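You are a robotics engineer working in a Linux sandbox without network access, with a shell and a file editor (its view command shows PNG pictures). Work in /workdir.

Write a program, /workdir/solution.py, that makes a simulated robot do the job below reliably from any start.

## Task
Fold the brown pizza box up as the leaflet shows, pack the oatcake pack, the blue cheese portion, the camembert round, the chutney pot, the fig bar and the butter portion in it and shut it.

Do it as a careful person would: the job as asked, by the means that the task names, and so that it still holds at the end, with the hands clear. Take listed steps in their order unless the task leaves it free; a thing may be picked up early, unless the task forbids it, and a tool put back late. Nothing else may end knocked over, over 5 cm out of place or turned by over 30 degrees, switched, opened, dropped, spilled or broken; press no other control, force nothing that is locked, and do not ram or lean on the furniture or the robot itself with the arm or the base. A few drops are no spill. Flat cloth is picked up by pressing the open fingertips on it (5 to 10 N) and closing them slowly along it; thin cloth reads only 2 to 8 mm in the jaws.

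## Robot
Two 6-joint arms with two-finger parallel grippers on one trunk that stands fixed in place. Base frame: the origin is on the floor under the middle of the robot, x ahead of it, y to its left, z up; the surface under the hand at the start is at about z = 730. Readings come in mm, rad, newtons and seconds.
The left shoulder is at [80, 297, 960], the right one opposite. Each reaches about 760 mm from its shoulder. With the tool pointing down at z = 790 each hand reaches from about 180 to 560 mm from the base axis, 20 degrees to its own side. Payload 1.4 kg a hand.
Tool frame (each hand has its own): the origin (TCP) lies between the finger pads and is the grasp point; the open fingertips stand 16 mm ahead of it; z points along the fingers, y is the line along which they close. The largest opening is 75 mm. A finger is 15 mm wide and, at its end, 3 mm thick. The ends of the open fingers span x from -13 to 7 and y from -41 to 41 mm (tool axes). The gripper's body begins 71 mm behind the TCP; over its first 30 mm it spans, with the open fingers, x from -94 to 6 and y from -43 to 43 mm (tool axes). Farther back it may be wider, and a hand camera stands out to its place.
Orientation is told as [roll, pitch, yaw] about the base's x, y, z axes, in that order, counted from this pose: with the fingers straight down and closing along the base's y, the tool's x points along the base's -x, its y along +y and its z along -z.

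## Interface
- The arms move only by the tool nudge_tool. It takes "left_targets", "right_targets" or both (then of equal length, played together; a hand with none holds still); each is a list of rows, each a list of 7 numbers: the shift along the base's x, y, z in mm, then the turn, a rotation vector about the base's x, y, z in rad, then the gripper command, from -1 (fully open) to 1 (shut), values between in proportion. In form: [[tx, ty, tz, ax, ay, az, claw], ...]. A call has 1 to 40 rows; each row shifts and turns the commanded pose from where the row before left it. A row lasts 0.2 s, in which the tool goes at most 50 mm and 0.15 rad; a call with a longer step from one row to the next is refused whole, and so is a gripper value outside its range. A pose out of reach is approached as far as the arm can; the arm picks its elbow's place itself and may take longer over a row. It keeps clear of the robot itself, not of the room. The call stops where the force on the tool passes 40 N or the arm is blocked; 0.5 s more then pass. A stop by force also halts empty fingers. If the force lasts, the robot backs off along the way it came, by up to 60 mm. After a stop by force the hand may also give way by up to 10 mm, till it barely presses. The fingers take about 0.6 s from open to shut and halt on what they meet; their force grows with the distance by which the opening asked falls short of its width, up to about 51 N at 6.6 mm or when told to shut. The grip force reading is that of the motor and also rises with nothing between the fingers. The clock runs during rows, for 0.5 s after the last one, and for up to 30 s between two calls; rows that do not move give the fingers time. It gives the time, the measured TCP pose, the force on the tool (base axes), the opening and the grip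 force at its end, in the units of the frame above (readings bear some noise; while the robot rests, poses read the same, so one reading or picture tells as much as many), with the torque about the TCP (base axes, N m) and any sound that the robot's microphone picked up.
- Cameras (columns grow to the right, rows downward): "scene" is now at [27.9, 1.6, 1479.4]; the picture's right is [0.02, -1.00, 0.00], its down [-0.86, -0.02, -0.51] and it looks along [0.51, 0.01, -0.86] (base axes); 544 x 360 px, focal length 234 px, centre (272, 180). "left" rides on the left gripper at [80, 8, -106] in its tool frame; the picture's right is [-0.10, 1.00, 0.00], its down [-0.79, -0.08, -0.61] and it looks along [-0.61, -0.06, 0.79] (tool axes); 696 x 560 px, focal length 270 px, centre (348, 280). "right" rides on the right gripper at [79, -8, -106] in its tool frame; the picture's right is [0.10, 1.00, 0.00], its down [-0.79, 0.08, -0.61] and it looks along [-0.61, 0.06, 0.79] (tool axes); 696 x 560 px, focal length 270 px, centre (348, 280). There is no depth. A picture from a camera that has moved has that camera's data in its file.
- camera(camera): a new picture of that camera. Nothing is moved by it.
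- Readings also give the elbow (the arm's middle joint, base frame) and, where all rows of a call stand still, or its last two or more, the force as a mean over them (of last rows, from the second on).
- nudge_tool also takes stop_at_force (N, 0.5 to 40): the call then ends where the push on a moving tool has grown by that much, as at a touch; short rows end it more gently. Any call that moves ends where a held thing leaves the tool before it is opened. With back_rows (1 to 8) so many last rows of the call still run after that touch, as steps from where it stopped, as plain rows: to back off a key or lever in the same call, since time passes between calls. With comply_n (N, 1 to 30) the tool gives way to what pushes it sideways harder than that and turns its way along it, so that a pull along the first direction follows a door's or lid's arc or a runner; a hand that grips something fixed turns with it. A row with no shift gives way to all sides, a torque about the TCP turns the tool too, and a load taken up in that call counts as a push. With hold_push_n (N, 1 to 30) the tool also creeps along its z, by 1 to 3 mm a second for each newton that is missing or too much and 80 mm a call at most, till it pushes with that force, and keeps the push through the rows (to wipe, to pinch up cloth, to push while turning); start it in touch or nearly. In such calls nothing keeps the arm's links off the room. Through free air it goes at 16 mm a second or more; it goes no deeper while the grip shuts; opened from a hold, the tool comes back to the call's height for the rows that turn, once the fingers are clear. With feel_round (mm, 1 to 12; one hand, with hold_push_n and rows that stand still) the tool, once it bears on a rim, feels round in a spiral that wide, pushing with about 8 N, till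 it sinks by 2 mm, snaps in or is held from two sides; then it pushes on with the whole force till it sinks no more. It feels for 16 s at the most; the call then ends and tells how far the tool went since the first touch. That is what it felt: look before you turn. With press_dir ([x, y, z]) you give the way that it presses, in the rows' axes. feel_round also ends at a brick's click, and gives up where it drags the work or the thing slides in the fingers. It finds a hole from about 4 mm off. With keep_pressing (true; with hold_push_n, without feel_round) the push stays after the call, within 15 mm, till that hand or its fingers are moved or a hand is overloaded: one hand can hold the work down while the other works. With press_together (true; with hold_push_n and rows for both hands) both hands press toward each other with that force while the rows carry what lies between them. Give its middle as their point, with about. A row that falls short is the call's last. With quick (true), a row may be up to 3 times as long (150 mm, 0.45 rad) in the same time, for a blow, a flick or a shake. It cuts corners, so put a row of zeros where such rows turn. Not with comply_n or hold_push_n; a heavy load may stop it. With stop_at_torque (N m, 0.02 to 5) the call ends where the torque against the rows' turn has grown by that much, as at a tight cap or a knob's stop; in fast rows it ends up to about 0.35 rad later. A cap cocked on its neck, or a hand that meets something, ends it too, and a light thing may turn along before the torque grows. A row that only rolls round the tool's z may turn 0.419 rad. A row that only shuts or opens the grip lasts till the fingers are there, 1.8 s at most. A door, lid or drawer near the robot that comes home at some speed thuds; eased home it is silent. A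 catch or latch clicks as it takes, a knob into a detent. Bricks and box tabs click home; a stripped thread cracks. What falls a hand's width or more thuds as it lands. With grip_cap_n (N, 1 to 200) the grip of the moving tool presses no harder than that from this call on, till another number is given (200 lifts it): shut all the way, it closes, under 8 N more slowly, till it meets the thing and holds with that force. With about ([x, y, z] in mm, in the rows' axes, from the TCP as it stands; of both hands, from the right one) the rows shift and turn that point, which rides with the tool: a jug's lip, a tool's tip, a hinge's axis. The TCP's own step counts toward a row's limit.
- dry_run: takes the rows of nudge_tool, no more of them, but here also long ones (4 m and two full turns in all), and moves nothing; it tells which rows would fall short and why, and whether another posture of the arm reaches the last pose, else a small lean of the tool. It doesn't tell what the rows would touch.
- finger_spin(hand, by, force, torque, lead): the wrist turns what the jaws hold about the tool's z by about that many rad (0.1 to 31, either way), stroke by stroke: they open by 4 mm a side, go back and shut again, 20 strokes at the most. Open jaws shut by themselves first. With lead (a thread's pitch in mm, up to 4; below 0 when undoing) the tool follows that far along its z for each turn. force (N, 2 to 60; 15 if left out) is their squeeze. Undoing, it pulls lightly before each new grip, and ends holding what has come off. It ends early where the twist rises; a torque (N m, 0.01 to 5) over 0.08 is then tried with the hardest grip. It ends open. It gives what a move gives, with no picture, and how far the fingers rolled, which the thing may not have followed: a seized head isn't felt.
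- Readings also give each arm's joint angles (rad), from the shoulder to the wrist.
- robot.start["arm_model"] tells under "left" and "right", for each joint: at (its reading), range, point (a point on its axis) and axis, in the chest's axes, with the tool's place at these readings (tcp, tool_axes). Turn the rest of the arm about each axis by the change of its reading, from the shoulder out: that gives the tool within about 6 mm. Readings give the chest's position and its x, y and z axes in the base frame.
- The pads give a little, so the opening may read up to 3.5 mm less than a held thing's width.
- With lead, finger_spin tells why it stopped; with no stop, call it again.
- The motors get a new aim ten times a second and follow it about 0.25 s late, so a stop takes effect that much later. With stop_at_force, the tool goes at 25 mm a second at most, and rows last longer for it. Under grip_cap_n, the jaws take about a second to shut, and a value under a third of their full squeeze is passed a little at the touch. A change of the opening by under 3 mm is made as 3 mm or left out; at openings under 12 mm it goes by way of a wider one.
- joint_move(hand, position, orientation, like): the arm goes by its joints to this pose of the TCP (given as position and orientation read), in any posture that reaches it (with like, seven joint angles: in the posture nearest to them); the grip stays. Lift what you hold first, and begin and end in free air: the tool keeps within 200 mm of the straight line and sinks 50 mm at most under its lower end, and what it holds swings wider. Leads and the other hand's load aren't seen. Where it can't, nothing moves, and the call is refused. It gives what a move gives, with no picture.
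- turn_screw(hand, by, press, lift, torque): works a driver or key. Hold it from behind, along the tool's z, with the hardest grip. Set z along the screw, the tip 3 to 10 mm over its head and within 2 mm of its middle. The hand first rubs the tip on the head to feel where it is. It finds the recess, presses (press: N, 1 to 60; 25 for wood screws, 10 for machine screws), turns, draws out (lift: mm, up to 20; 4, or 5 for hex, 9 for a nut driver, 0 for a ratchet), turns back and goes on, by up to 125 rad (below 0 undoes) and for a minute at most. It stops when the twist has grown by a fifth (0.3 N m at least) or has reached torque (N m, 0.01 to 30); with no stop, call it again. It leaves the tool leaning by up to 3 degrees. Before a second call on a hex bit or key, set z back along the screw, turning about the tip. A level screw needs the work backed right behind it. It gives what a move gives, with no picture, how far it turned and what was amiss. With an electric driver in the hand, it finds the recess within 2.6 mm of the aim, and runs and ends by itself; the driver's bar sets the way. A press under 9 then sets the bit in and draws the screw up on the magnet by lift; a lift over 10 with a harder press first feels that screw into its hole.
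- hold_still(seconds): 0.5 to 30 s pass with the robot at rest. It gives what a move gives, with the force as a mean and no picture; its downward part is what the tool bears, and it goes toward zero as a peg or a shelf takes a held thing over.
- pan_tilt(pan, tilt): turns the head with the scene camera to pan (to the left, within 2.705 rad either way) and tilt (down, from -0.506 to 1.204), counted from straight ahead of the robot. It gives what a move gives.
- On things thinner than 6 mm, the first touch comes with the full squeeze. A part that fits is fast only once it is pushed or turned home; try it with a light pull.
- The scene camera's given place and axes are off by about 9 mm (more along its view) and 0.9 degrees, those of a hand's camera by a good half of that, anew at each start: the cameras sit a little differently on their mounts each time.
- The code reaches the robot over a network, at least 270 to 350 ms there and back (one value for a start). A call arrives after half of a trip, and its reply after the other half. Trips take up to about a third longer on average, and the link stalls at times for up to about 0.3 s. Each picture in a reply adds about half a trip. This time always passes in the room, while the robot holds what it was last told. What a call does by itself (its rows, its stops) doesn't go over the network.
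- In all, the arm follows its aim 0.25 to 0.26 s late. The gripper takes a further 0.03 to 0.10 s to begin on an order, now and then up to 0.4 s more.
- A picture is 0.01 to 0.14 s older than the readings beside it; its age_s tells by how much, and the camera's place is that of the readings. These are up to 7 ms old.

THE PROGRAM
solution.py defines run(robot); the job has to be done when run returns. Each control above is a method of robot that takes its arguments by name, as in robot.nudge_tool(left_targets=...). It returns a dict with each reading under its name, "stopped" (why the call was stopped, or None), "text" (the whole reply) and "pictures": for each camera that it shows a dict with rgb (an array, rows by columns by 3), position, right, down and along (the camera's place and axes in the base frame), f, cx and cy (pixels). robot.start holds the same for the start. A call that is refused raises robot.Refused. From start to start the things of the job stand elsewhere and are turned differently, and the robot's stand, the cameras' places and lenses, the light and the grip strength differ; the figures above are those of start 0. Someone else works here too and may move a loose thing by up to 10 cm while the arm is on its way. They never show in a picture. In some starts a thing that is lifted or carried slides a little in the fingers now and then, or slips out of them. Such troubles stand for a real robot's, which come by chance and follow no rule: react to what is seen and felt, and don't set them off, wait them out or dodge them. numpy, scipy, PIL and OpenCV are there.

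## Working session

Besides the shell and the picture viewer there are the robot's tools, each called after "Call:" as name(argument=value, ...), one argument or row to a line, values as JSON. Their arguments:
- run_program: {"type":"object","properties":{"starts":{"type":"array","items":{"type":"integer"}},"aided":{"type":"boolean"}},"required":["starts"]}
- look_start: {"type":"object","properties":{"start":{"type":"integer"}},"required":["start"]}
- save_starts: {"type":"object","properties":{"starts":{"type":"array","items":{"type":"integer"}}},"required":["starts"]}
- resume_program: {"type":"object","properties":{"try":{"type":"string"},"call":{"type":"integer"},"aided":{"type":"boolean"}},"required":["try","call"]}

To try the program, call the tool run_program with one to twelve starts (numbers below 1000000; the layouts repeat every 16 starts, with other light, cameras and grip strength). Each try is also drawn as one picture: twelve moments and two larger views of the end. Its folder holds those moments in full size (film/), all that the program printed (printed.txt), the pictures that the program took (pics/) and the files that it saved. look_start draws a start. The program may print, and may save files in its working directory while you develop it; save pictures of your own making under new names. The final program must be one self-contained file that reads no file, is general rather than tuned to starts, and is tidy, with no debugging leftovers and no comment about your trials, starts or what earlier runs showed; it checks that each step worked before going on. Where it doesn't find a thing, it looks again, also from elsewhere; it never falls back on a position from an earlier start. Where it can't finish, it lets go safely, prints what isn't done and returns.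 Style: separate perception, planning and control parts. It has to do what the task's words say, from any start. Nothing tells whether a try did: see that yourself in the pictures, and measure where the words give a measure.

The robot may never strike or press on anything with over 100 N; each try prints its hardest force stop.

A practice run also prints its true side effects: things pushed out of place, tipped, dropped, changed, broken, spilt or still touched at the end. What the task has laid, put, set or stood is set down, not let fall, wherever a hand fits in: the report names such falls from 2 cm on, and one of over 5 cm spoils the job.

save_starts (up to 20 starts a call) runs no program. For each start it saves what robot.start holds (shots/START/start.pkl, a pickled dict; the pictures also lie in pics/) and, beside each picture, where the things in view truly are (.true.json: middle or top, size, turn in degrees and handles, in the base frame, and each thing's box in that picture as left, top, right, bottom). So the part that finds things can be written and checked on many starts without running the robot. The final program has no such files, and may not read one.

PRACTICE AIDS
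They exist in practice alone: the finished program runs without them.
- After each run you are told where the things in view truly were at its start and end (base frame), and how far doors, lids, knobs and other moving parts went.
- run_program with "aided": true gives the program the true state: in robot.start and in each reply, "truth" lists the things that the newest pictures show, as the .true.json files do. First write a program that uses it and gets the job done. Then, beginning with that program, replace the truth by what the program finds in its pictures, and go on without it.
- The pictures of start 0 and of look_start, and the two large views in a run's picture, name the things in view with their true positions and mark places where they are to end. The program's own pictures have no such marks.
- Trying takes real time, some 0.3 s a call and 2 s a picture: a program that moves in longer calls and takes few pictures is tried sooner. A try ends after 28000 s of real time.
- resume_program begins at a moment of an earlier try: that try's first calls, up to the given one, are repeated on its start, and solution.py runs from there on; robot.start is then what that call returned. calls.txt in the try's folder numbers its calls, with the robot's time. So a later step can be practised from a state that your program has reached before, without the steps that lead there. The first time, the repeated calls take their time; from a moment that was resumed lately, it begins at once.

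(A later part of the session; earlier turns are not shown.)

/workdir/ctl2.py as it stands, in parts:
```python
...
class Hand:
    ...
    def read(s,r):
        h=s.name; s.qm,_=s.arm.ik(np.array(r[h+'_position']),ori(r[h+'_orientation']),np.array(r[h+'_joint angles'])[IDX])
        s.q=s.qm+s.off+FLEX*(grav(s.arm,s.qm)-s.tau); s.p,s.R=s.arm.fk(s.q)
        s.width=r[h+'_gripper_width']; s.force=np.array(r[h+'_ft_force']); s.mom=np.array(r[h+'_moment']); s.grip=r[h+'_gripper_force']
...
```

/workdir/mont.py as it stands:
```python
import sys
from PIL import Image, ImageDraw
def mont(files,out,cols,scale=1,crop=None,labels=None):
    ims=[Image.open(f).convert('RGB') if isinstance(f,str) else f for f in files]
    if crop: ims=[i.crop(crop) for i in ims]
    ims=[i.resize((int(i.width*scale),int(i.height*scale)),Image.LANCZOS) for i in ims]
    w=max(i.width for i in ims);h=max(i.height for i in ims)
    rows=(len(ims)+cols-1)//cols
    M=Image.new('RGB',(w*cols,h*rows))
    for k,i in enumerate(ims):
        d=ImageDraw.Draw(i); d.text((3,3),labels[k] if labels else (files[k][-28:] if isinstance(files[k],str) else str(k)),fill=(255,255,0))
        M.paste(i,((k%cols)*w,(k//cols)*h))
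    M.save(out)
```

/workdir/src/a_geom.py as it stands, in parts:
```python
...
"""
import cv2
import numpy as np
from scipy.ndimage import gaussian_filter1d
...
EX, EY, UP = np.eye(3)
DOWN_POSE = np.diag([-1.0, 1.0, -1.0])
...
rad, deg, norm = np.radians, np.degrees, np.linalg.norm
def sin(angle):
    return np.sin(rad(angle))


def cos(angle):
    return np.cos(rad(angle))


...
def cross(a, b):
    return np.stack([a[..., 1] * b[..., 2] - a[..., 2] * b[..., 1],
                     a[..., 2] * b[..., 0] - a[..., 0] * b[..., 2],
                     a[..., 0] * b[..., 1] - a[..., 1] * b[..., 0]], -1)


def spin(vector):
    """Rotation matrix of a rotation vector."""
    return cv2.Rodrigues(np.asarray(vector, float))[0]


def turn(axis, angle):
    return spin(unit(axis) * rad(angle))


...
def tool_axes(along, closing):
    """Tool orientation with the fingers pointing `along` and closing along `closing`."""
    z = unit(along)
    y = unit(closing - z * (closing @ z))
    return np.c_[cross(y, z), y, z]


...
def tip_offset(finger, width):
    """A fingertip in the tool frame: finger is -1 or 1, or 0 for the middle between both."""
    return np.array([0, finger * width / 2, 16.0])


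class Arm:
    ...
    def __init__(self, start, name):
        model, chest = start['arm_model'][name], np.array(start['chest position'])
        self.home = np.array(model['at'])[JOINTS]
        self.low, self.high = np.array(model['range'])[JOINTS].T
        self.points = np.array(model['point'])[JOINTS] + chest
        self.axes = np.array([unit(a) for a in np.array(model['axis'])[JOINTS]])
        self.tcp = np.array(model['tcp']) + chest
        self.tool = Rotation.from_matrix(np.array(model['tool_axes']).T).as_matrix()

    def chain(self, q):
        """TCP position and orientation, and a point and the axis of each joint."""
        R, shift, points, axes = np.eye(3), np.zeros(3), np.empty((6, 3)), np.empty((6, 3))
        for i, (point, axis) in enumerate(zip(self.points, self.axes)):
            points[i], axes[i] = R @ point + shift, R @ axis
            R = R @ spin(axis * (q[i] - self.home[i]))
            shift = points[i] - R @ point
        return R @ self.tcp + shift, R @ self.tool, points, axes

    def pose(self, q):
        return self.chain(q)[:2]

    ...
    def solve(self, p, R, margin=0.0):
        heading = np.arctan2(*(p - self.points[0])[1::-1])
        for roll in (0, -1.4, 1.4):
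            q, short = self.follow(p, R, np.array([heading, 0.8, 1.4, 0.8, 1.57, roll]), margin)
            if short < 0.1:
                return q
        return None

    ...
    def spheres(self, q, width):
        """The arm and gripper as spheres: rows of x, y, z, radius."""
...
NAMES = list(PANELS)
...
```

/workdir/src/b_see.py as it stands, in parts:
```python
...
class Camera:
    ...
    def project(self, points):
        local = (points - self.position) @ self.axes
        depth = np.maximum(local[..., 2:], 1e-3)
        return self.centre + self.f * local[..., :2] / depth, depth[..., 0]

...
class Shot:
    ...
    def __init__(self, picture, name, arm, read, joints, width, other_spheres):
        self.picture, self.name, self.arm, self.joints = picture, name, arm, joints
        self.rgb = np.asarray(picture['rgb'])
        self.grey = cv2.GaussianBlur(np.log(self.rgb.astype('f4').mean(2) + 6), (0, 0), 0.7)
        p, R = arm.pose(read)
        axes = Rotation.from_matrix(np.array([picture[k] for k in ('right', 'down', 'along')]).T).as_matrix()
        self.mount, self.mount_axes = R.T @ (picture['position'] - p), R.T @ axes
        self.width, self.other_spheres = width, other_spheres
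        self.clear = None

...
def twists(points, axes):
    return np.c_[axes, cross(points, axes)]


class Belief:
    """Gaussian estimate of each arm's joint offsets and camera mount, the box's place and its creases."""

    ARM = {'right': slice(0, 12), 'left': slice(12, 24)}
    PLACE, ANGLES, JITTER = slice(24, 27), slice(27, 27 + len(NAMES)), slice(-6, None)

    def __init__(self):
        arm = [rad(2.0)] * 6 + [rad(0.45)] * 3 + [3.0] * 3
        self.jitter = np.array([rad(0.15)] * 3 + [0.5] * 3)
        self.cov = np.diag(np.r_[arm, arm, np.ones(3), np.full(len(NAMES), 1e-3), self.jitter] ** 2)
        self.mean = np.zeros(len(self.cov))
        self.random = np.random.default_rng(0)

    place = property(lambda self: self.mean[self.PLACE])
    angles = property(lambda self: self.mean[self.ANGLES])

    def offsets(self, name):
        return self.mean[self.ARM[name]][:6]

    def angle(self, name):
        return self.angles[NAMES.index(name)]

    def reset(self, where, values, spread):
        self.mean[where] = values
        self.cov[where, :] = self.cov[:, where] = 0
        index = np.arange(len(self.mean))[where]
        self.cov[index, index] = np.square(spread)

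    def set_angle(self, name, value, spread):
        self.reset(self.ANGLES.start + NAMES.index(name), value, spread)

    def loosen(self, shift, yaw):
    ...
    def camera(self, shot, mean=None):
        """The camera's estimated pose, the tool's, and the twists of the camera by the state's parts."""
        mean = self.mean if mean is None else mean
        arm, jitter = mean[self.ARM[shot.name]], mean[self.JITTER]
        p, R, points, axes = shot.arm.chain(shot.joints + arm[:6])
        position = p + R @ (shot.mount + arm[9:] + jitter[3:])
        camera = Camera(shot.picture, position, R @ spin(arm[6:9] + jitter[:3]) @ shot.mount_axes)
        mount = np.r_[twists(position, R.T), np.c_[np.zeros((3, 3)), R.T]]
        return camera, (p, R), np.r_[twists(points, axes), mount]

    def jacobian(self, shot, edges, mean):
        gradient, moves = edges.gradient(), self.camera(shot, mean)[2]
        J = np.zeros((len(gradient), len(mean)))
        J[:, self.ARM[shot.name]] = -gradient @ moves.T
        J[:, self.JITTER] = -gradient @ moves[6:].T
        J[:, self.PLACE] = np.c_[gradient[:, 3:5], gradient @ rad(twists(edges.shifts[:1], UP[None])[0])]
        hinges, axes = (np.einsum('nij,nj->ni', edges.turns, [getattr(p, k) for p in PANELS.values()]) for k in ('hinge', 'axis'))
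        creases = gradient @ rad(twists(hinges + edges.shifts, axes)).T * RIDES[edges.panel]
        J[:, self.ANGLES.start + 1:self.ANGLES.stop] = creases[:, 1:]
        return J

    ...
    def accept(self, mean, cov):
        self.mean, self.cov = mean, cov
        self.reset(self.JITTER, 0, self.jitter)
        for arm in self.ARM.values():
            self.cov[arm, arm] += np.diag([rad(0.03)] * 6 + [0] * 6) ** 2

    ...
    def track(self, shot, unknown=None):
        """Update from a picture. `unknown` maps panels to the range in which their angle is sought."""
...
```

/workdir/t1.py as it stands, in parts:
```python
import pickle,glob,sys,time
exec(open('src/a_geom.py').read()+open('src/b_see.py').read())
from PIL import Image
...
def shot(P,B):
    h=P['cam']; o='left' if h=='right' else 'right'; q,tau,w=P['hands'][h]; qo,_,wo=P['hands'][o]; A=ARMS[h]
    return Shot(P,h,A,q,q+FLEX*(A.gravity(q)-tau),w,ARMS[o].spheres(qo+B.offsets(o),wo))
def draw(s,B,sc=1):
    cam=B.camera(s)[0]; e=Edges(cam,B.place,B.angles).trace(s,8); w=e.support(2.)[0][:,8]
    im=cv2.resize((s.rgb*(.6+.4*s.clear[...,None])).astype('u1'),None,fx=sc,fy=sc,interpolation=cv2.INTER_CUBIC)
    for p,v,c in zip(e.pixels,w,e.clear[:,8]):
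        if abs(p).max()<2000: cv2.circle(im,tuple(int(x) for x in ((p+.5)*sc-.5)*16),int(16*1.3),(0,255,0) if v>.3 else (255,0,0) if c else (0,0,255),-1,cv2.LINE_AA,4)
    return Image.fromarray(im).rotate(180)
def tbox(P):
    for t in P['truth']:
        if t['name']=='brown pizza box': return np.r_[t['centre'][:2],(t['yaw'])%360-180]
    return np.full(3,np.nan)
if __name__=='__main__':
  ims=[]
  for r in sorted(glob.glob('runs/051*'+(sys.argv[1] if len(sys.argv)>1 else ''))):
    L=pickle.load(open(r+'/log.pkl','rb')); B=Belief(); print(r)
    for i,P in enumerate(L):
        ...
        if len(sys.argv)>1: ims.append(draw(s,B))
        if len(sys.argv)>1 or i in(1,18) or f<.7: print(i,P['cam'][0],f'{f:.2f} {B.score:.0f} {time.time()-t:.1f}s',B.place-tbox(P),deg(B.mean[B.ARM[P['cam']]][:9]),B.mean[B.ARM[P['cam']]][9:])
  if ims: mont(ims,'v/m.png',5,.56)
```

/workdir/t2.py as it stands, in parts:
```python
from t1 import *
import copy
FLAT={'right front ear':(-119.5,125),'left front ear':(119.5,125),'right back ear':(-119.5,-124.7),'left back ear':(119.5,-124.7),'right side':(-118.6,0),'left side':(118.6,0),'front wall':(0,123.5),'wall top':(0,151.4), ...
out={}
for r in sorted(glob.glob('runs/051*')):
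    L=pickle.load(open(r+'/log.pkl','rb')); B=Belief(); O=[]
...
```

```bash
cd /workdir
python3 - <<'E'
import re
p='src/a_geom.py'; s=open(p).read()
s=s.replace('''    def chain(self, q):
        """TCP position''','''        self.middle = np.array([400, 280 * np.sign(self.points[0, 1]), 860.0])

    def moved(self, tilt, shift):
        """The same arm, tilted about the middle of its work space and shifted."""
        arm, R = copy.copy(self), spin(tilt)
        arm.points, arm.tcp = ((p - self.middle) @ R.T + self.middle + shift for p in (self.points, self.tcp))
        arm.axes, arm.tool = self.axes @ R.T, R @ self.tool
        return arm

    def chain(self, q):
        """TCP position''').replace("as_matrix()\n\n        self.middle","as_matrix()\n        self.middle").replace("import cv2\n","import copy\n\nimport cv2\n",1)
open(p,'w').write(s)
p='src/b_see.py'; s=open(p).read()
a=s.index('class Belief:'); b=s.index('    place = property')
s=s[:a]+'''class Belief:
    """Gaussian estimate of the arms' errors, the box's place and its creases.

    For each arm: joint offsets (6) and gains (6), tilt and shift of its foot (6), turn and shift of its
    camera (6). JITTER is the error of a single picture's camera pose."""

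    ARM = {'right': slice(0, 24), 'left': slice(24, 48)}
    PLACE, ANGLES, JITTER = slice(48, 51), slice(51, 51 + len(NAMES)), slice(-6, None)

    def __init__(self, arms):
        self.arms = arms
        self.jitter = np.array([rad(0.15)] * 3 + [0.5] * 3)
        self.cov = np.diag(np.r_[np.ones(51), np.full(len(NAMES), 1e-3), self.jitter] ** 2)
        self.mean = np.zeros(len(self.cov))
        for name, where in self.ARM.items():
            arm = arms[name]
            p, _, points, axes = arm.chain(arm.solve(arm.middle, DOWN_POSE))
            root = np.diag(np.r_[rad([0.9] * 3 + [2.6] * 3), [0.009] * 6, rad([0.3, 0.5, 0.3]), [3.5] * 3, [rad(0.4)] * 3, [4.5] * 3])
            root[15:18, :6] = -cross(axes, p - points).T @ root[:6, :6]
            self.cov[where, where] = root @ root.T
            self.mean[where][13] = rad(-0.8)
        self.random = np.random.default_rng(0)

'''+s[b:]
s=s.replace('''    def offsets(self, name):
        return self.mean[self.ARM[name]][:6]
''','''    def true_arm(self, name, mean=None):
        """The arm as it truly stands, with the offsets and gains of its joints."""
        errors = (self.mean if mean is None else mean)[self.ARM[name]]
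        return self.arms[name].moved(errors[12:15], errors[15:18]), errors[:6].copy(), errors[6:12].copy()
''')
a=s.index('        arm, jitter = mean[self.ARM'); b=s.index('    def jacobian')
s=s[:a]+'''        mount = mean[self.ARM[shot.name]][18:] + mean[self.JITTER]
        arm, offsets, gains = self.true_arm(shot.name, mean)
        swing = shot.joints - arm.home
        p, R, points, axes = arm.chain(shot.joints + offsets + gains * swing)
        camera = Camera(shot.picture, p + R @ (shot.mount + mount[3:]), R @ spin(mount[:3]) @ shot.mount_axes)
        joints, still = twists(points, axes), np.zeros((3, 3))
        moves = np.r_[joints, joints * swing[:, None], twists(arm.middle, np.eye(3)), np.c_[still, np.eye(3)],
                      twists(camera.position, R.T), np.c_[still, R.T]]
        return camera, (p, R), moves

'''+s[b:]
s=s.replace("-gradient @ moves[6:].T","-gradient @ moves[18:].T").replace("np.diag([rad(0.03)] * 6 + [0] * 6) ** 2","np.diag([rad(0.02)] * 6 + [0] * 9 + [0.1] * 3 + [0] * 6) ** 2")
s=s.replace("self.picture, self.name, self.arm, self.joints = picture, name, arm, joints","self.picture, self.name, self.joints = picture, name, joints")
open(p,'w').write(s)
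s=open('t1.py').read()
s=s.replace("ARMS[o].spheres(qo+B.offsets(o),wo)","B.true_arm(o)[0].spheres(qo+B.true_arm(o)[1],wo)").replace("Belief()","Belief(ARMS)")
s=s.replace("deg(B.mean[B.ARM[P['cam']]][:9]),B.mean[B.ARM[P['cam']]][9:])","deg(B.mean[B.ARM[P['cam']]][:6]),B.mean[B.ARM[P['cam']]][21:],'tip',tiperr(s,B))").replace("i in(1,18)","i in(1,3,4,12,18)")
s=s.replace("def tbox","""def tips(s,B):
    cam,(p,R),_=B.camera(s); out=[]
    for g in(-1,1):
        uv=cam.project(p+R@np.array([7,g*(s.width/2+1.5),16.]))[0]; u,v=uv.astype(int); w=s.grey[v-22:v+22,u-16:u+17]
        top=np.median(w[:6]); low=np.percentile(w[-8:],10); dark=(w<(top+low)/2); rows=np.where(dark.sum(1)>=3)[0]
        r=rows.min() if len(rows) else 0; out.append(np.array([np.where(dark[r:r+3])[1].mean()+u-16,r+v-22])-uv)
    return np.array(out)
def tiperr(s,B): return tips(s,B).ravel()
def tbox""")
open('t1.py','w').write(s)
E
python3 t1.py 2>&1 | cut -c1-170
```

```text
runs/051_start17
1 r 0.85 0 2.1s [ 3.9 -1.  -0.7] [-0.   0.3  0.2  1.5  0.3  0. ] [-0.3 -0.  -1.9] tip [ 2.6 15.6  3.5 15.3]
3 r 0.87 156 0.1s [-1.3 -4.1 -2.1] [ 0.1  0.2  0.3  2.1 -0.1  1.4] [ 3.6 -2.4 -2.1] tip [-2.7  8.7  0.4  9. ]
4 l 0.86 117 0.1s [-3.9 -2.2 -0.3] [ 0.1 -0.1 -0.2 -2.  -0.9 -1.8] [-1.6 -0.4 -5.1] tip [ -4.5 -22.5   0.1   3.4]
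12 r 0.84 51 0.0s [-3.4 -2.6 -0.4] [ 0.5  0.5  0.   2.4  0.3 -0.3] [ 5.  -2.2  1.2] tip [-0.1  3.1  0.7  3.3]
18 l 0.86 81 0.0s [-3.5 -2.6 -0.4] [ 0.1 -0.4  0.2 -2.1 -0.8 -1.8] [-1.3 -2.2 -7.9] tip [  0.4   7.1  11.6 -22.9]
runs/051_start18
1 r 0.95 0 2.2s [ 11.4 -22.1  -6.3] [ 0.  -0.  -0.1 -0.7 -1.8  0. ] [-0.1 -0.1 -5.1] tip [-1.7 13.6 -1.5 12.9]
3 r 0.89 154 0.0s [-4.7  1.6  0.9] [-0.2  0.3 -0.3 -0.7 -2.5 -7.1] [ 4.9 -0.4 -5.1] tip [-1.5  6.3  1.2  5.9]
4 l 0.84 143 0.1s [-3.1  1.8  0.5] [ 0.2 -0.5 -0.6 -4.2 -0.2 -0.4] [ 0.4 -1.8 -1.1] tip [ 2.4  2.   8.3 -6.9]
12 r 0.76 39 0.0s [-2.3 -1.5  0.3] [-0.4  0.6 -0.6 -0.5 -2.4 -7.3] [ 4.9 -0.8 -3.7] tip [-3.8  4.5 -1.8  4.1]
18 l 0.82 21 0.1s [-0.1 -4.6  0.2] [ 0.   0.2 -0.7 -4.4  0.2 -0.5] [-0.2 -5.5 -2.7] tip [-2.6  4.4 -2.5 -7.5]
runs/051_start22
1 r 0.89 0 2.4s [4.6 8.3 3.7] [ 0.   0.2  0.   0.8 -0.1 -0.2] [ -0.1   0.2 -10.1] tip [-0.8 16.2 -5.6 14.7]
3 r 0.84 131 0.1s [-3.6 -1.3  0.4] [ 0.2  0.2 -0.2  0.6 -0.2  3.2] [  7.2  -0.1 -10.4] tip [-2.   5.4 -2.8  4.9]
4 l 0.88 110 0.2s [-2.  -1.7 -0.5] [-0.2  0.1 -0.  -0.1  1.5  1.8] [-0.1 -2.  -0.5] tip [-3.1  6.   3.2  4.4]
12 r 0.82 56 0.0s [-2.7 -1.4 -0. ] [ 0.   0.2 -0.1  0.4  0.2  3.9] [  7.9   0.2 -12.5] tip [-3.1  4.  -1.4  4.7]
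18 l 0.92 51 0.1s [-2.6 -1.1  0.3] [ 0.2 -0.4 -0.5  0.1  1.5  2.5] [-5.  -2.3  4.4] tip [  0.6  -8.1 -11.1 -22.8]
runs/051_start25
1 r 0.95 0 2.3s [ 3.5 -2.6  0.7] [ 0.  -0.1 -0.2 -2.2 -0.5 -0.2] [-1.  -0.1 -2.4] tip [-0.5 16.5 -3.1 16. ]
3 r 0.87 140 0.1s [-4.1 -4.1  0.4] [ 0.1  0.1 -0.7 -2.6 -0.7  0. ] [ 4.9 -1.2 -3.1] tip [-2.9  5.8 -1.6  5.4]
4 l 0.78 84 0.1s [-4.2 -4.3  0.3] [-0.2 -0.1 -0.1 -0.8  0.6  1.4] [-0.3  0.1  0.6] tip [-15.7 -17.9   2.1 -22.2]
12 r 0.86 64 0.0s [-2.7 -3.9  0. ] [ 0.5  0.6 -0.2 -3.4 -0.4  1. ] [ 5.2 -0.9 -2.7] tip [ -2.    3.6  14.5 -16.1]
18 l 0.80 37 0.0s [-2.  -2.  -0.4] [ 0.  -0.5 -0.3  0.2  0.8  0.8] [-6.7  4.5  5.4] tip [ 2.5  8.7 10.3 -9.9]
runs/051_start26
1 r 0.94 0 2.2s [-3.  -4.8  2.3] [-0.  -0.5 -0.7 -4.4  1.6  0.3] [ 0.1  0.2 -6.6] tip [-1.1  3.6 -2.9  4.3]
3 r 0.86 145 0.1s [-4.4 -4.5  0.3] [ 0.1  0.  -0.9 -4.7  1.5  2.3] [ 2.1  0.5 -6.7] tip [-2.  -0.1 -2.  -0. ]
4 l 0.82 112 0.2s [-3.4 -4.4 -0.5] [-0.2 -0.  -0.  -0.   0.5  1.5] [ 0.1 -0.4 -2.6] tip [-15.9 -16.6  -1.3  16.9]
12 r 0.83 69 0.0s [-3.8 -4.2 -0.6] [-0.2 -0.  -0.6 -5.1  1.7  2.7] [ 2.2  1.5 -8.6] tip [ -1.    1.6  14.5 -11.6]
18 l 0.85 94 0.0s [-3.6 -2.6  0.2] [ 0.4 -0.1 -0.7  0.5  1.4  3.1] [ 5.8 -1.1 -1.5] tip [  9.9 -14.3  -3.6 -22.8]
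runs/051_start27
1 r 0.88 0 2.0s [ 0.9 -1.  -0.5] [-0.  -0.1 -0.1 -0.6  2.5 -0.1] [ 0.1  0.5 -0.5] tip [-3.7 14.9 -1.4 15.5]
3 r 0.91 150 0.1s [-2.8 -0.4 -0.7] [-0.  -0.1 -0.1 -0.8  2.5  0.2] [ 4.9  1.4 -0.5] tip [-1.7  6.7  3.1  8.4]
4 l 0.94 136 0.2s [-4.5 -0.   0.1] [ 0.1 -0.   0.   0.2 -0.2 -1.1] [-0.1  0.8  0. ] tip [ -2.5   2.   12.4 -20.4]
12 r 0.79 48 0.0s [-3.8 -2.1 -0.3] [ 0.4  0.6 -1.  -0.8  2.6 -0.1] [3.9 1.7 3.4] tip [ -0.7   3.   14.4 -18.6]
18 l 0.91 71 0.1s [-4.3 -1.6 -0.1] [ 0.  -0.3  0.2  0.8  0.4 -1.3] [-1.4  0.6  1. ] tip [-11.1  -7.5 -15.4 -15. ]
runs/051_start28
1 r 0.91 0 2.4s [-0.3 -7.3  0.3] [ 0.  -0.1 -0.2 -0.9  0.7 -0.1] [ 0.1  0.1 -4.6] tip [-10.1  10.8 -10.   11.7]
3 r 0.88 135 0.1s [-3.1 -1.4  1.3] [-0.   0.2 -0.2 -1.4  0.2 -0.9] [ 2.4  4.2 -4.5] tip [-2.8  6.6 -2.4  7.1]
4 l 0.82 109 0.1s [-2.  -1.5  0.7] [-0.2 -0.1 -0.2 -1.1 -1.8  1.9] [-0.2 -1.1 -3.5] tip [ -2.5   5.7   1.  -20.8]
12 r 0.78 48 0.0s [-2.9 -2.  -0.1] [ 0.2  0.7 -0.8 -1.2  0.1  0.5] [ 3.   5.7 -3.4] tip [-0.3  5.3 -0.   6.4]
18 l 0.79 38 0.1s [-2.8 -1.5 -0.1] [-0.2 -0.  -0.3 -1.4 -0.5  1.2] [ 0.5  1.6 -1.6] tip [ -1.1   1.8 -10.  -22. ]
runs/051_start31
1 r 0.92 0 2.3s [-4.9  2.3  2. ] [ 0.1 -0.2 -0.4 -2.7  0.1 -0.4] [-0.2 -0.1 -4.6] tip [-3.4 16.7 -6.9 16.4]
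3 r 0.92 169 0.1s [-6.9  2.7  0.9] [ 0.2  0.4  0.  -3.4  0.4  1.1] [ 9.2  0.7 -4.5] tip [-1.4  3.6  0.6  4.6]
4 l 0.90 158 0.1s [-3.6  1.1  0.3] [ 0.5 -0.5 -0.5 -2.1  1.9 -1.9] [ 2.1 -0.4 -6.2] tip [  1.    3.3   6.9 -19.2]
12 r 0.83 59 0.0s [-2.1 -2.9  0.2] [ 0.3  0.6 -0.3 -2.9  0.6  1.8] [ 8.6  0.8 -3.7] tip [ -2.5   3.5  11.7 -10.7]
18 l 0.90 60 0.1s [-2.5 -1.4  0.1] [ 0.1 -0.6 -0.3 -2.4  2.1 -2.8] [ 4.6  0.7 -7.7] tip [ -8.8 -18.5 -11.4 -22.4]
```

```bash
cd /workdir; cat > t5.py <<'E'
from t1 import *
TN={'right side':'near side','left side':'far side','right front ear':'near front ear','left front ear':'far front ear','right back ear':'near back ear','left back ear':'far back ear','front wall':'front','wall top':'rim','inner wall':'inner','back wall':'back','lid':'lid','lid flap':'flap','right lid wing':'near wing','left lid wing':'far wing'}
if __name__=='__main__':
    B=Belief(ARMS); rng=np.random.default_rng(1); A={n:0. for n in NAMES}; box=np.array([419,-136,1.5]); ims=[]
    seq=[('037',[13,20,28,36,43,50]),('041',[58,65,70,77,82,92,99]),('047',[152,161,163,170,178,186,195,203,210,218,226,234,243,252,261,269,277]),('048',[278]),('049',[290,298,307,309]),('050',[340,341,343,344])]
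    for r,ns in seq:
        for P in pickle.load(open(f'runs/{r}_start3/log.pkl','rb')):
            old=dict(A)
            if r=='047' and P['n']==150: A.update({'front':90,'rim':85,'inner':95,'near side':89,'far side':90})
            for t in P['truth']:
                n=t['name'].replace('brown pizza box ','')
                if n in TN: A[TN[n]]=t['now']
            if not np.isnan(tbox(P)[0]): box=tbox(P)
            if P['n'] not in ns: continue
            s=shot(P,B); B.reset(B.PLACE,box+rng.normal(size=3)*[8,8,2.5],(10,10,3)); unk={}
            for n in NAMES[1:]:
                if abs(A[n]-B.angle(n))>7 and len(unk)<1 and n not in('front','rim','inner','back','lid') : unk[n]=(0,100)
                else: B.set_angle(n,A[n]+rng.normal()*1.5*(A[n]>3),2.5 if A[n]>3 else .3)
            t=time.time(); f=B.track(s,unk); print(r,P['n'],P['cam'][0],f'{f:.2f} {B.score:.0f} {time.time()-t:.1f}s',B.place-box,{n:(round(A[n]),round(B.angle(n)-A[n])) for n in NAMES if n in unk or abs(B.angle(n)-A[n])>4})
            ims.append(draw(s,B))
    mont([ims[i] for i in(2,5,6,10,12,14,17,28,31,33,35,37)],'v/m.png',4,.7)
E
python3 t5.py
```

```text
037 13 r 0.83 71 0.3s [-0.9  1.6  1. ] {'near side': (10, 0)}
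037 20 r 0.85 65 0.2s [0.5 0.1 0.1] {'near side': (26, -2)}
037 28 r 0.85 81 0.2s [-1.3  2.7  0.5] {'near side': (77, -2)}
037 36 r 0.83 75 0.2s [-1.1  1.9  0.1] {'far side': (16, -2)}
037 43 r 0.78 68 0.1s [ 1.7  0.5 -0.1] {}
037 50 r 0.83 66 0.2s [ 2.3 -0.7  0.6] {'far side': (31, 4)}
041 58 r 0.82 77 0.2s [ 0.4 -1.6 -0.3] {'near front ear': (85, -83)}
041 65 r 0.83 106 0.2s [-0.9 -0.6 -0.4] {'near front ear': (84, -1)}
041 70 r 0.81 130 0.1s [-3.4 -1.6 -0.2] {}
041 77 r 0.80 80 0.2s [-2.5 -3.   0.6] {'far back ear': (84, 0)}
041 82 r 0.79 60 0.2s [ 1.6 -2.7  0.3] {'far front ear': (83, 10)}
041 92 r 0.80 52 0.2s [1.7 0.9 0.6] {'far front ear': (83, 3)}
041 99 r 0.74 49 0.2s [ 1.9 -1.5  0.6] {'far front ear': (70, -70)}
047 152 r 0.76 71 0.2s [-3.6 -0.7 -0.3] {'near side': (91, 1)}
047 161 r 0.83 81 0.1s [-1.4 -1.8  0.3] {}
047 163 r 0.78 70 0.1s [-6.5  0.3  1. ] {}
047 170 r 0.84 68 0.2s [-4.6 -0.  -0. ] {'flap': (12, 2), 'far front ear': (90, 5)}
047 178 r 0.86 74 0.2s [-2.6  1.  -0.4] {'flap': (35, -1)}
047 186 r 0.78 81 0.2s [-2.1  1.1 -0. ] {'flap': (85, 2)}
047 195 r 0.88 69 0.1s [-1.2  1.  -0.7] {}
047 203 r 0.90 71 0.1s [-1.8 -0.1 -0.2] {}
047 210 r 0.91 76 0.2s [-3.2 -0.8 -0.2] {'near wing': (9, 1)}
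047 218 r 0.89 76 0.1s [-2.9 -1.  -0.5] {}
047 226 r 0.83 64 0.2s [-4.3 -0.5 -0.3] {'near wing': (24, -12)}
047 234 r 0.79 70 0.2s [-3.3 -0.2 -0.8] {'near wing': (82, 0)}
047 243 r 0.81 68 0.1s [-0.2 -1.4 -0.5] {}
047 252 r 0.85 77 0.1s [-0.5 -1.  -0.5] {}
047 261 r 0.85 65 0.2s [-0.3 -0.9 -0.4] {'far wing': (19, 3)}
047 269 r 0.89 69 0.2s [ 0.4 -0.5  0.5] {'far wing': (35, 3)}
047 277 r 0.82 73 0.2s [-2.2  0.4  0.2] {'far wing': (26, 58)}
048 278 r 0.86 80 0.1s [-1.8  1.2  0.1] {'far wing': (88, 4)}
049 290 r 0.85 91 0.1s [-3.6  0.2 -0.4] {}
049 298 l 0.70 27 0.1s [ 6.4  7.6 -0.2] {'front': (90, -5)}
049 307 r 0.57 14 0.1s [-2.5  7.1 -0.4] {}
049 309 l 0.70 49 0.1s [ 6.3  1.3 -0.1] {}
050 340 l 0.89 82 0.2s [-0.3 -1.9  0.9] {'flap': (146, -90), 'near side': (90, 6), 'far front ear': (90, -4)}
050 341 r 0.95 78 0.1s [-4.9 -0.6  0. ] {'flap': (90, -42)}
050 343 l 0.91 81 0.2s [-1.1 -1.5  0.7] {'flap': (90, -52)}
050 344 r 0.94 104 0.2s [-4.5 -1.9 -0. ] {'inner': (96, 4), 'flap': (90, -58)}
```

View /workdir/v/m.png

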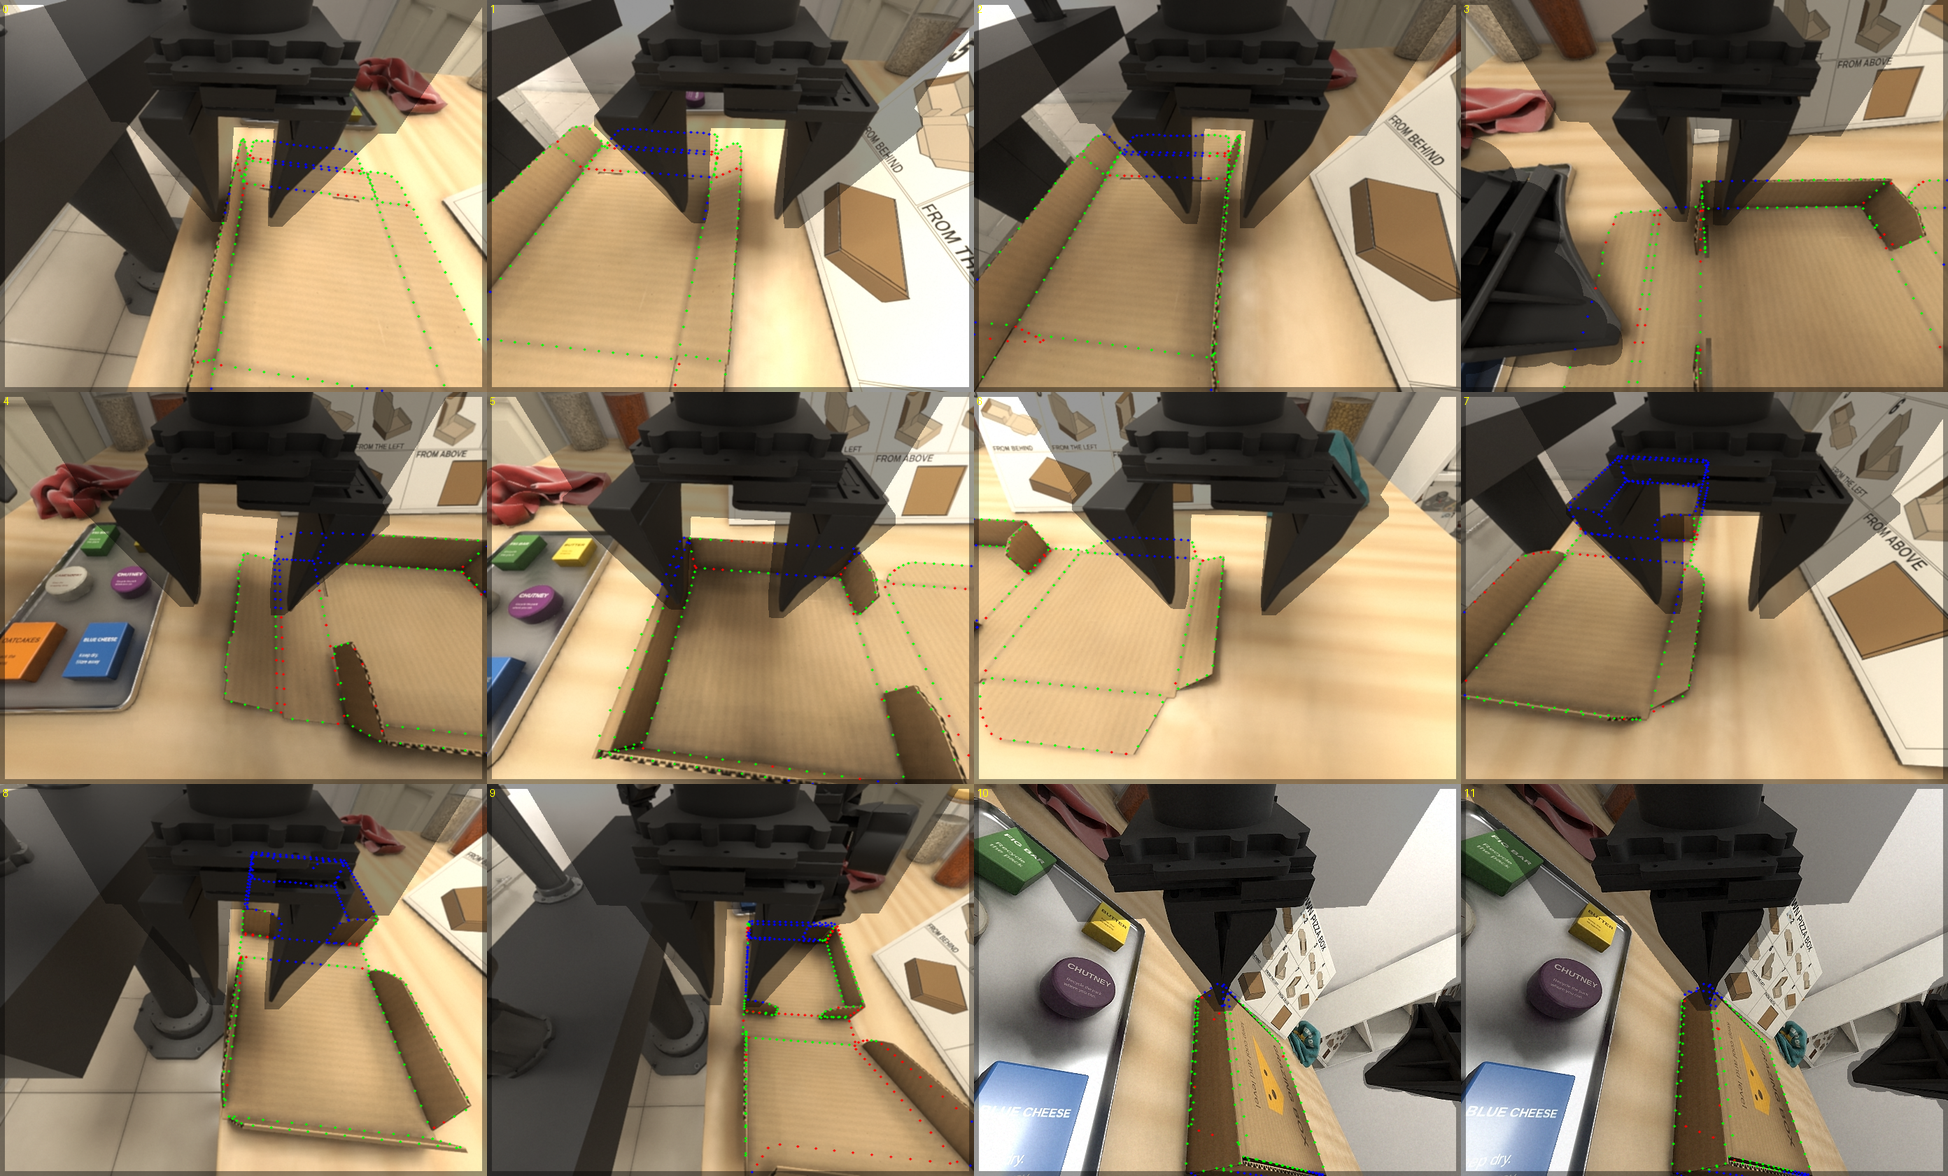

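```bash
cd /workdir; cat > g5.py <<'E'
from t1 import *
A=ARMS['right']
def top(c,yaw,lean,sgn=-1,s=12):
    e=turn(UP,yaw)@EX*sgn; best=0
    for t in range(20,70,2):
        R=tool_axes(e*sin(t)-UP*cos(t),-sgn*e)@turn(EY,-lean); tip=np.array([*c,731.5])+s*(UP*cos(t)-e*sin(t))
        if A.solve(tip-R@tip_offset(0,0),R,.03) is None: break
        best=t
    return best
for yaw in(0,15,30):
  for lean in(0,-15,-30,15):
    print('yaw',yaw,'lean',lean,[[top((x,y),yaw,lean) for y in(-300,-400,-500,-600)] for x in(260,310,360)])
E
python3 g5.py
```

```text
yaw 0 lean 0 [[58, 58, 0, 0], [48, 48, 46, 0], [40, 40, 38, 0]]
yaw 0 lean -15 [[58, 62, 62, 0], [50, 52, 52, 0], [40, 44, 44, 0]]
yaw 0 lean -30 [[60, 66, 68, 0], [50, 56, 60, 0], [40, 46, 50, 0]]
yaw 0 lean 15 [[56, 52, 0, 0], [48, 44, 0, 0], [40, 36, 0, 0]]
yaw 15 lean 0 [[60, 62, 0, 0], [50, 52, 0, 0], [42, 44, 0, 0]]
yaw 15 lean -15 [[62, 68, 0, 0], [54, 60, 0, 0], [44, 50, 0, 0]]
yaw 15 lean -30 [[66, 68, 0, 0], [56, 66, 0, 0], [48, 56, 0, 0]]
yaw 15 lean 15 [[56, 0, 0, 0], [48, 0, 0, 0], [38, 0, 0, 0]]
yaw 30 lean 0 [[62, 0, 0, 0], [54, 0, 0, 0], [46, 0, 0, 0]]
yaw 30 lean -15 [[68, 0, 0, 0], [58, 0, 0, 0], [52, 0, 0, 0]]
yaw 30 lean -30 [[68, 68, 0, 0], [64, 68, 0, 0], [56, 68, 0, 0]]
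yaw 30 lean 15 [[58, 0, 0, 0], [48, 0, 0, 0], [40, 0, 0, 0]]
```

```bash
cd /workdir; cat > g5.py <<'E'
from t1 import *
A=ARMS['right']
def top(c,yaw,lean,out,g,s=12,lo=False):
    e=turn(UP,yaw)@EX*out; ok=[]
    for t in range(-20,70,2):
        R=tool_axes(e*sin(t)-UP*cos(t),-g*e)@turn(EY,-lean); tip=np.array([*c,731.5])+s*(UP*cos(t)-e*sin(t))
        if A.solve(tip-R@tip_offset(0,0),R,.03) is not None: ok.append(t)
    return (ok[0],ok[-1]) if ok else None
for g in(1,-1):
 for lean in(0,15,30):
    print('near g',g,'lean',lean,[[(top((x,y),0,lean,-1,g) or (0,0))[1] for y in(-300,-400,-500,-600)] for x in(260,310,360)])
for g in(1,-1):
 for lean in(0,15):
    print('far g',g,'lean',lean,[[top((x,y),0,lean,1,g) for y in(-185,-260,-400,-500)] for x in(480,510,540)])
E
python3 g5.py
```

```text
near g 1 lean 0 [[58, 54, 48, 40], [48, 46, 40, 30], [40, 38, 32, 22]]
near g 1 lean 15 [[56, 58, 56, 50], [48, 48, 46, 42], [40, 40, 38, 32]]
near g 1 lean 30 [[56, 60, 62, 62], [46, 52, 52, 52], [38, 42, 44, 42]]
near g -1 lean 0 [[58, 58, 54, 0], [48, 48, 46, 0], [40, 40, 38, 0]]
near g -1 lean 15 [[56, 52, 46, 0], [48, 44, 38, 0], [40, 36, 30, 0]]
near g -1 lean 30 [[56, 48, 0, 0], [46, 38, 0, 0], [38, 30, 0, 0]]
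far g 1 lean 0 [[(-18, 68), (-20, 62), (-20, 60), (-18, 68)], [(-12, 68), (-14, 66), (-16, 64), (-12, 68)], [(-6, 68), (-10, 68), (-10, 68), (-6, 68)]]
far g 1 lean 15 [[(-20, 62), (-20, 60), (-18, 66), (-10, 68)], [(-14, 64), (-16, 62), (-12, 68), (-6, 68)], [(-8, 68), (-10, 66), (-6, 68), (0, 68)]]
far g -1 lean 0 [[(-20, 62), (-20, 60), (-18, 66), (-10, 68)], [(-16, 64), (-16, 64), (-12, 68), (-4, 68)], [(-10, 68), (-10, 66), (-6, 68), (2, 68)]]
far g -1 lean 15 [[(-16, 66), (-20, 60), (-20, 60), (-16, 68)], [(-12, 68), (-14, 64), (-16, 64), (-10, 68)], [(-6, 68), (-10, 68), (-10, 68), (-4, 68)]]
```

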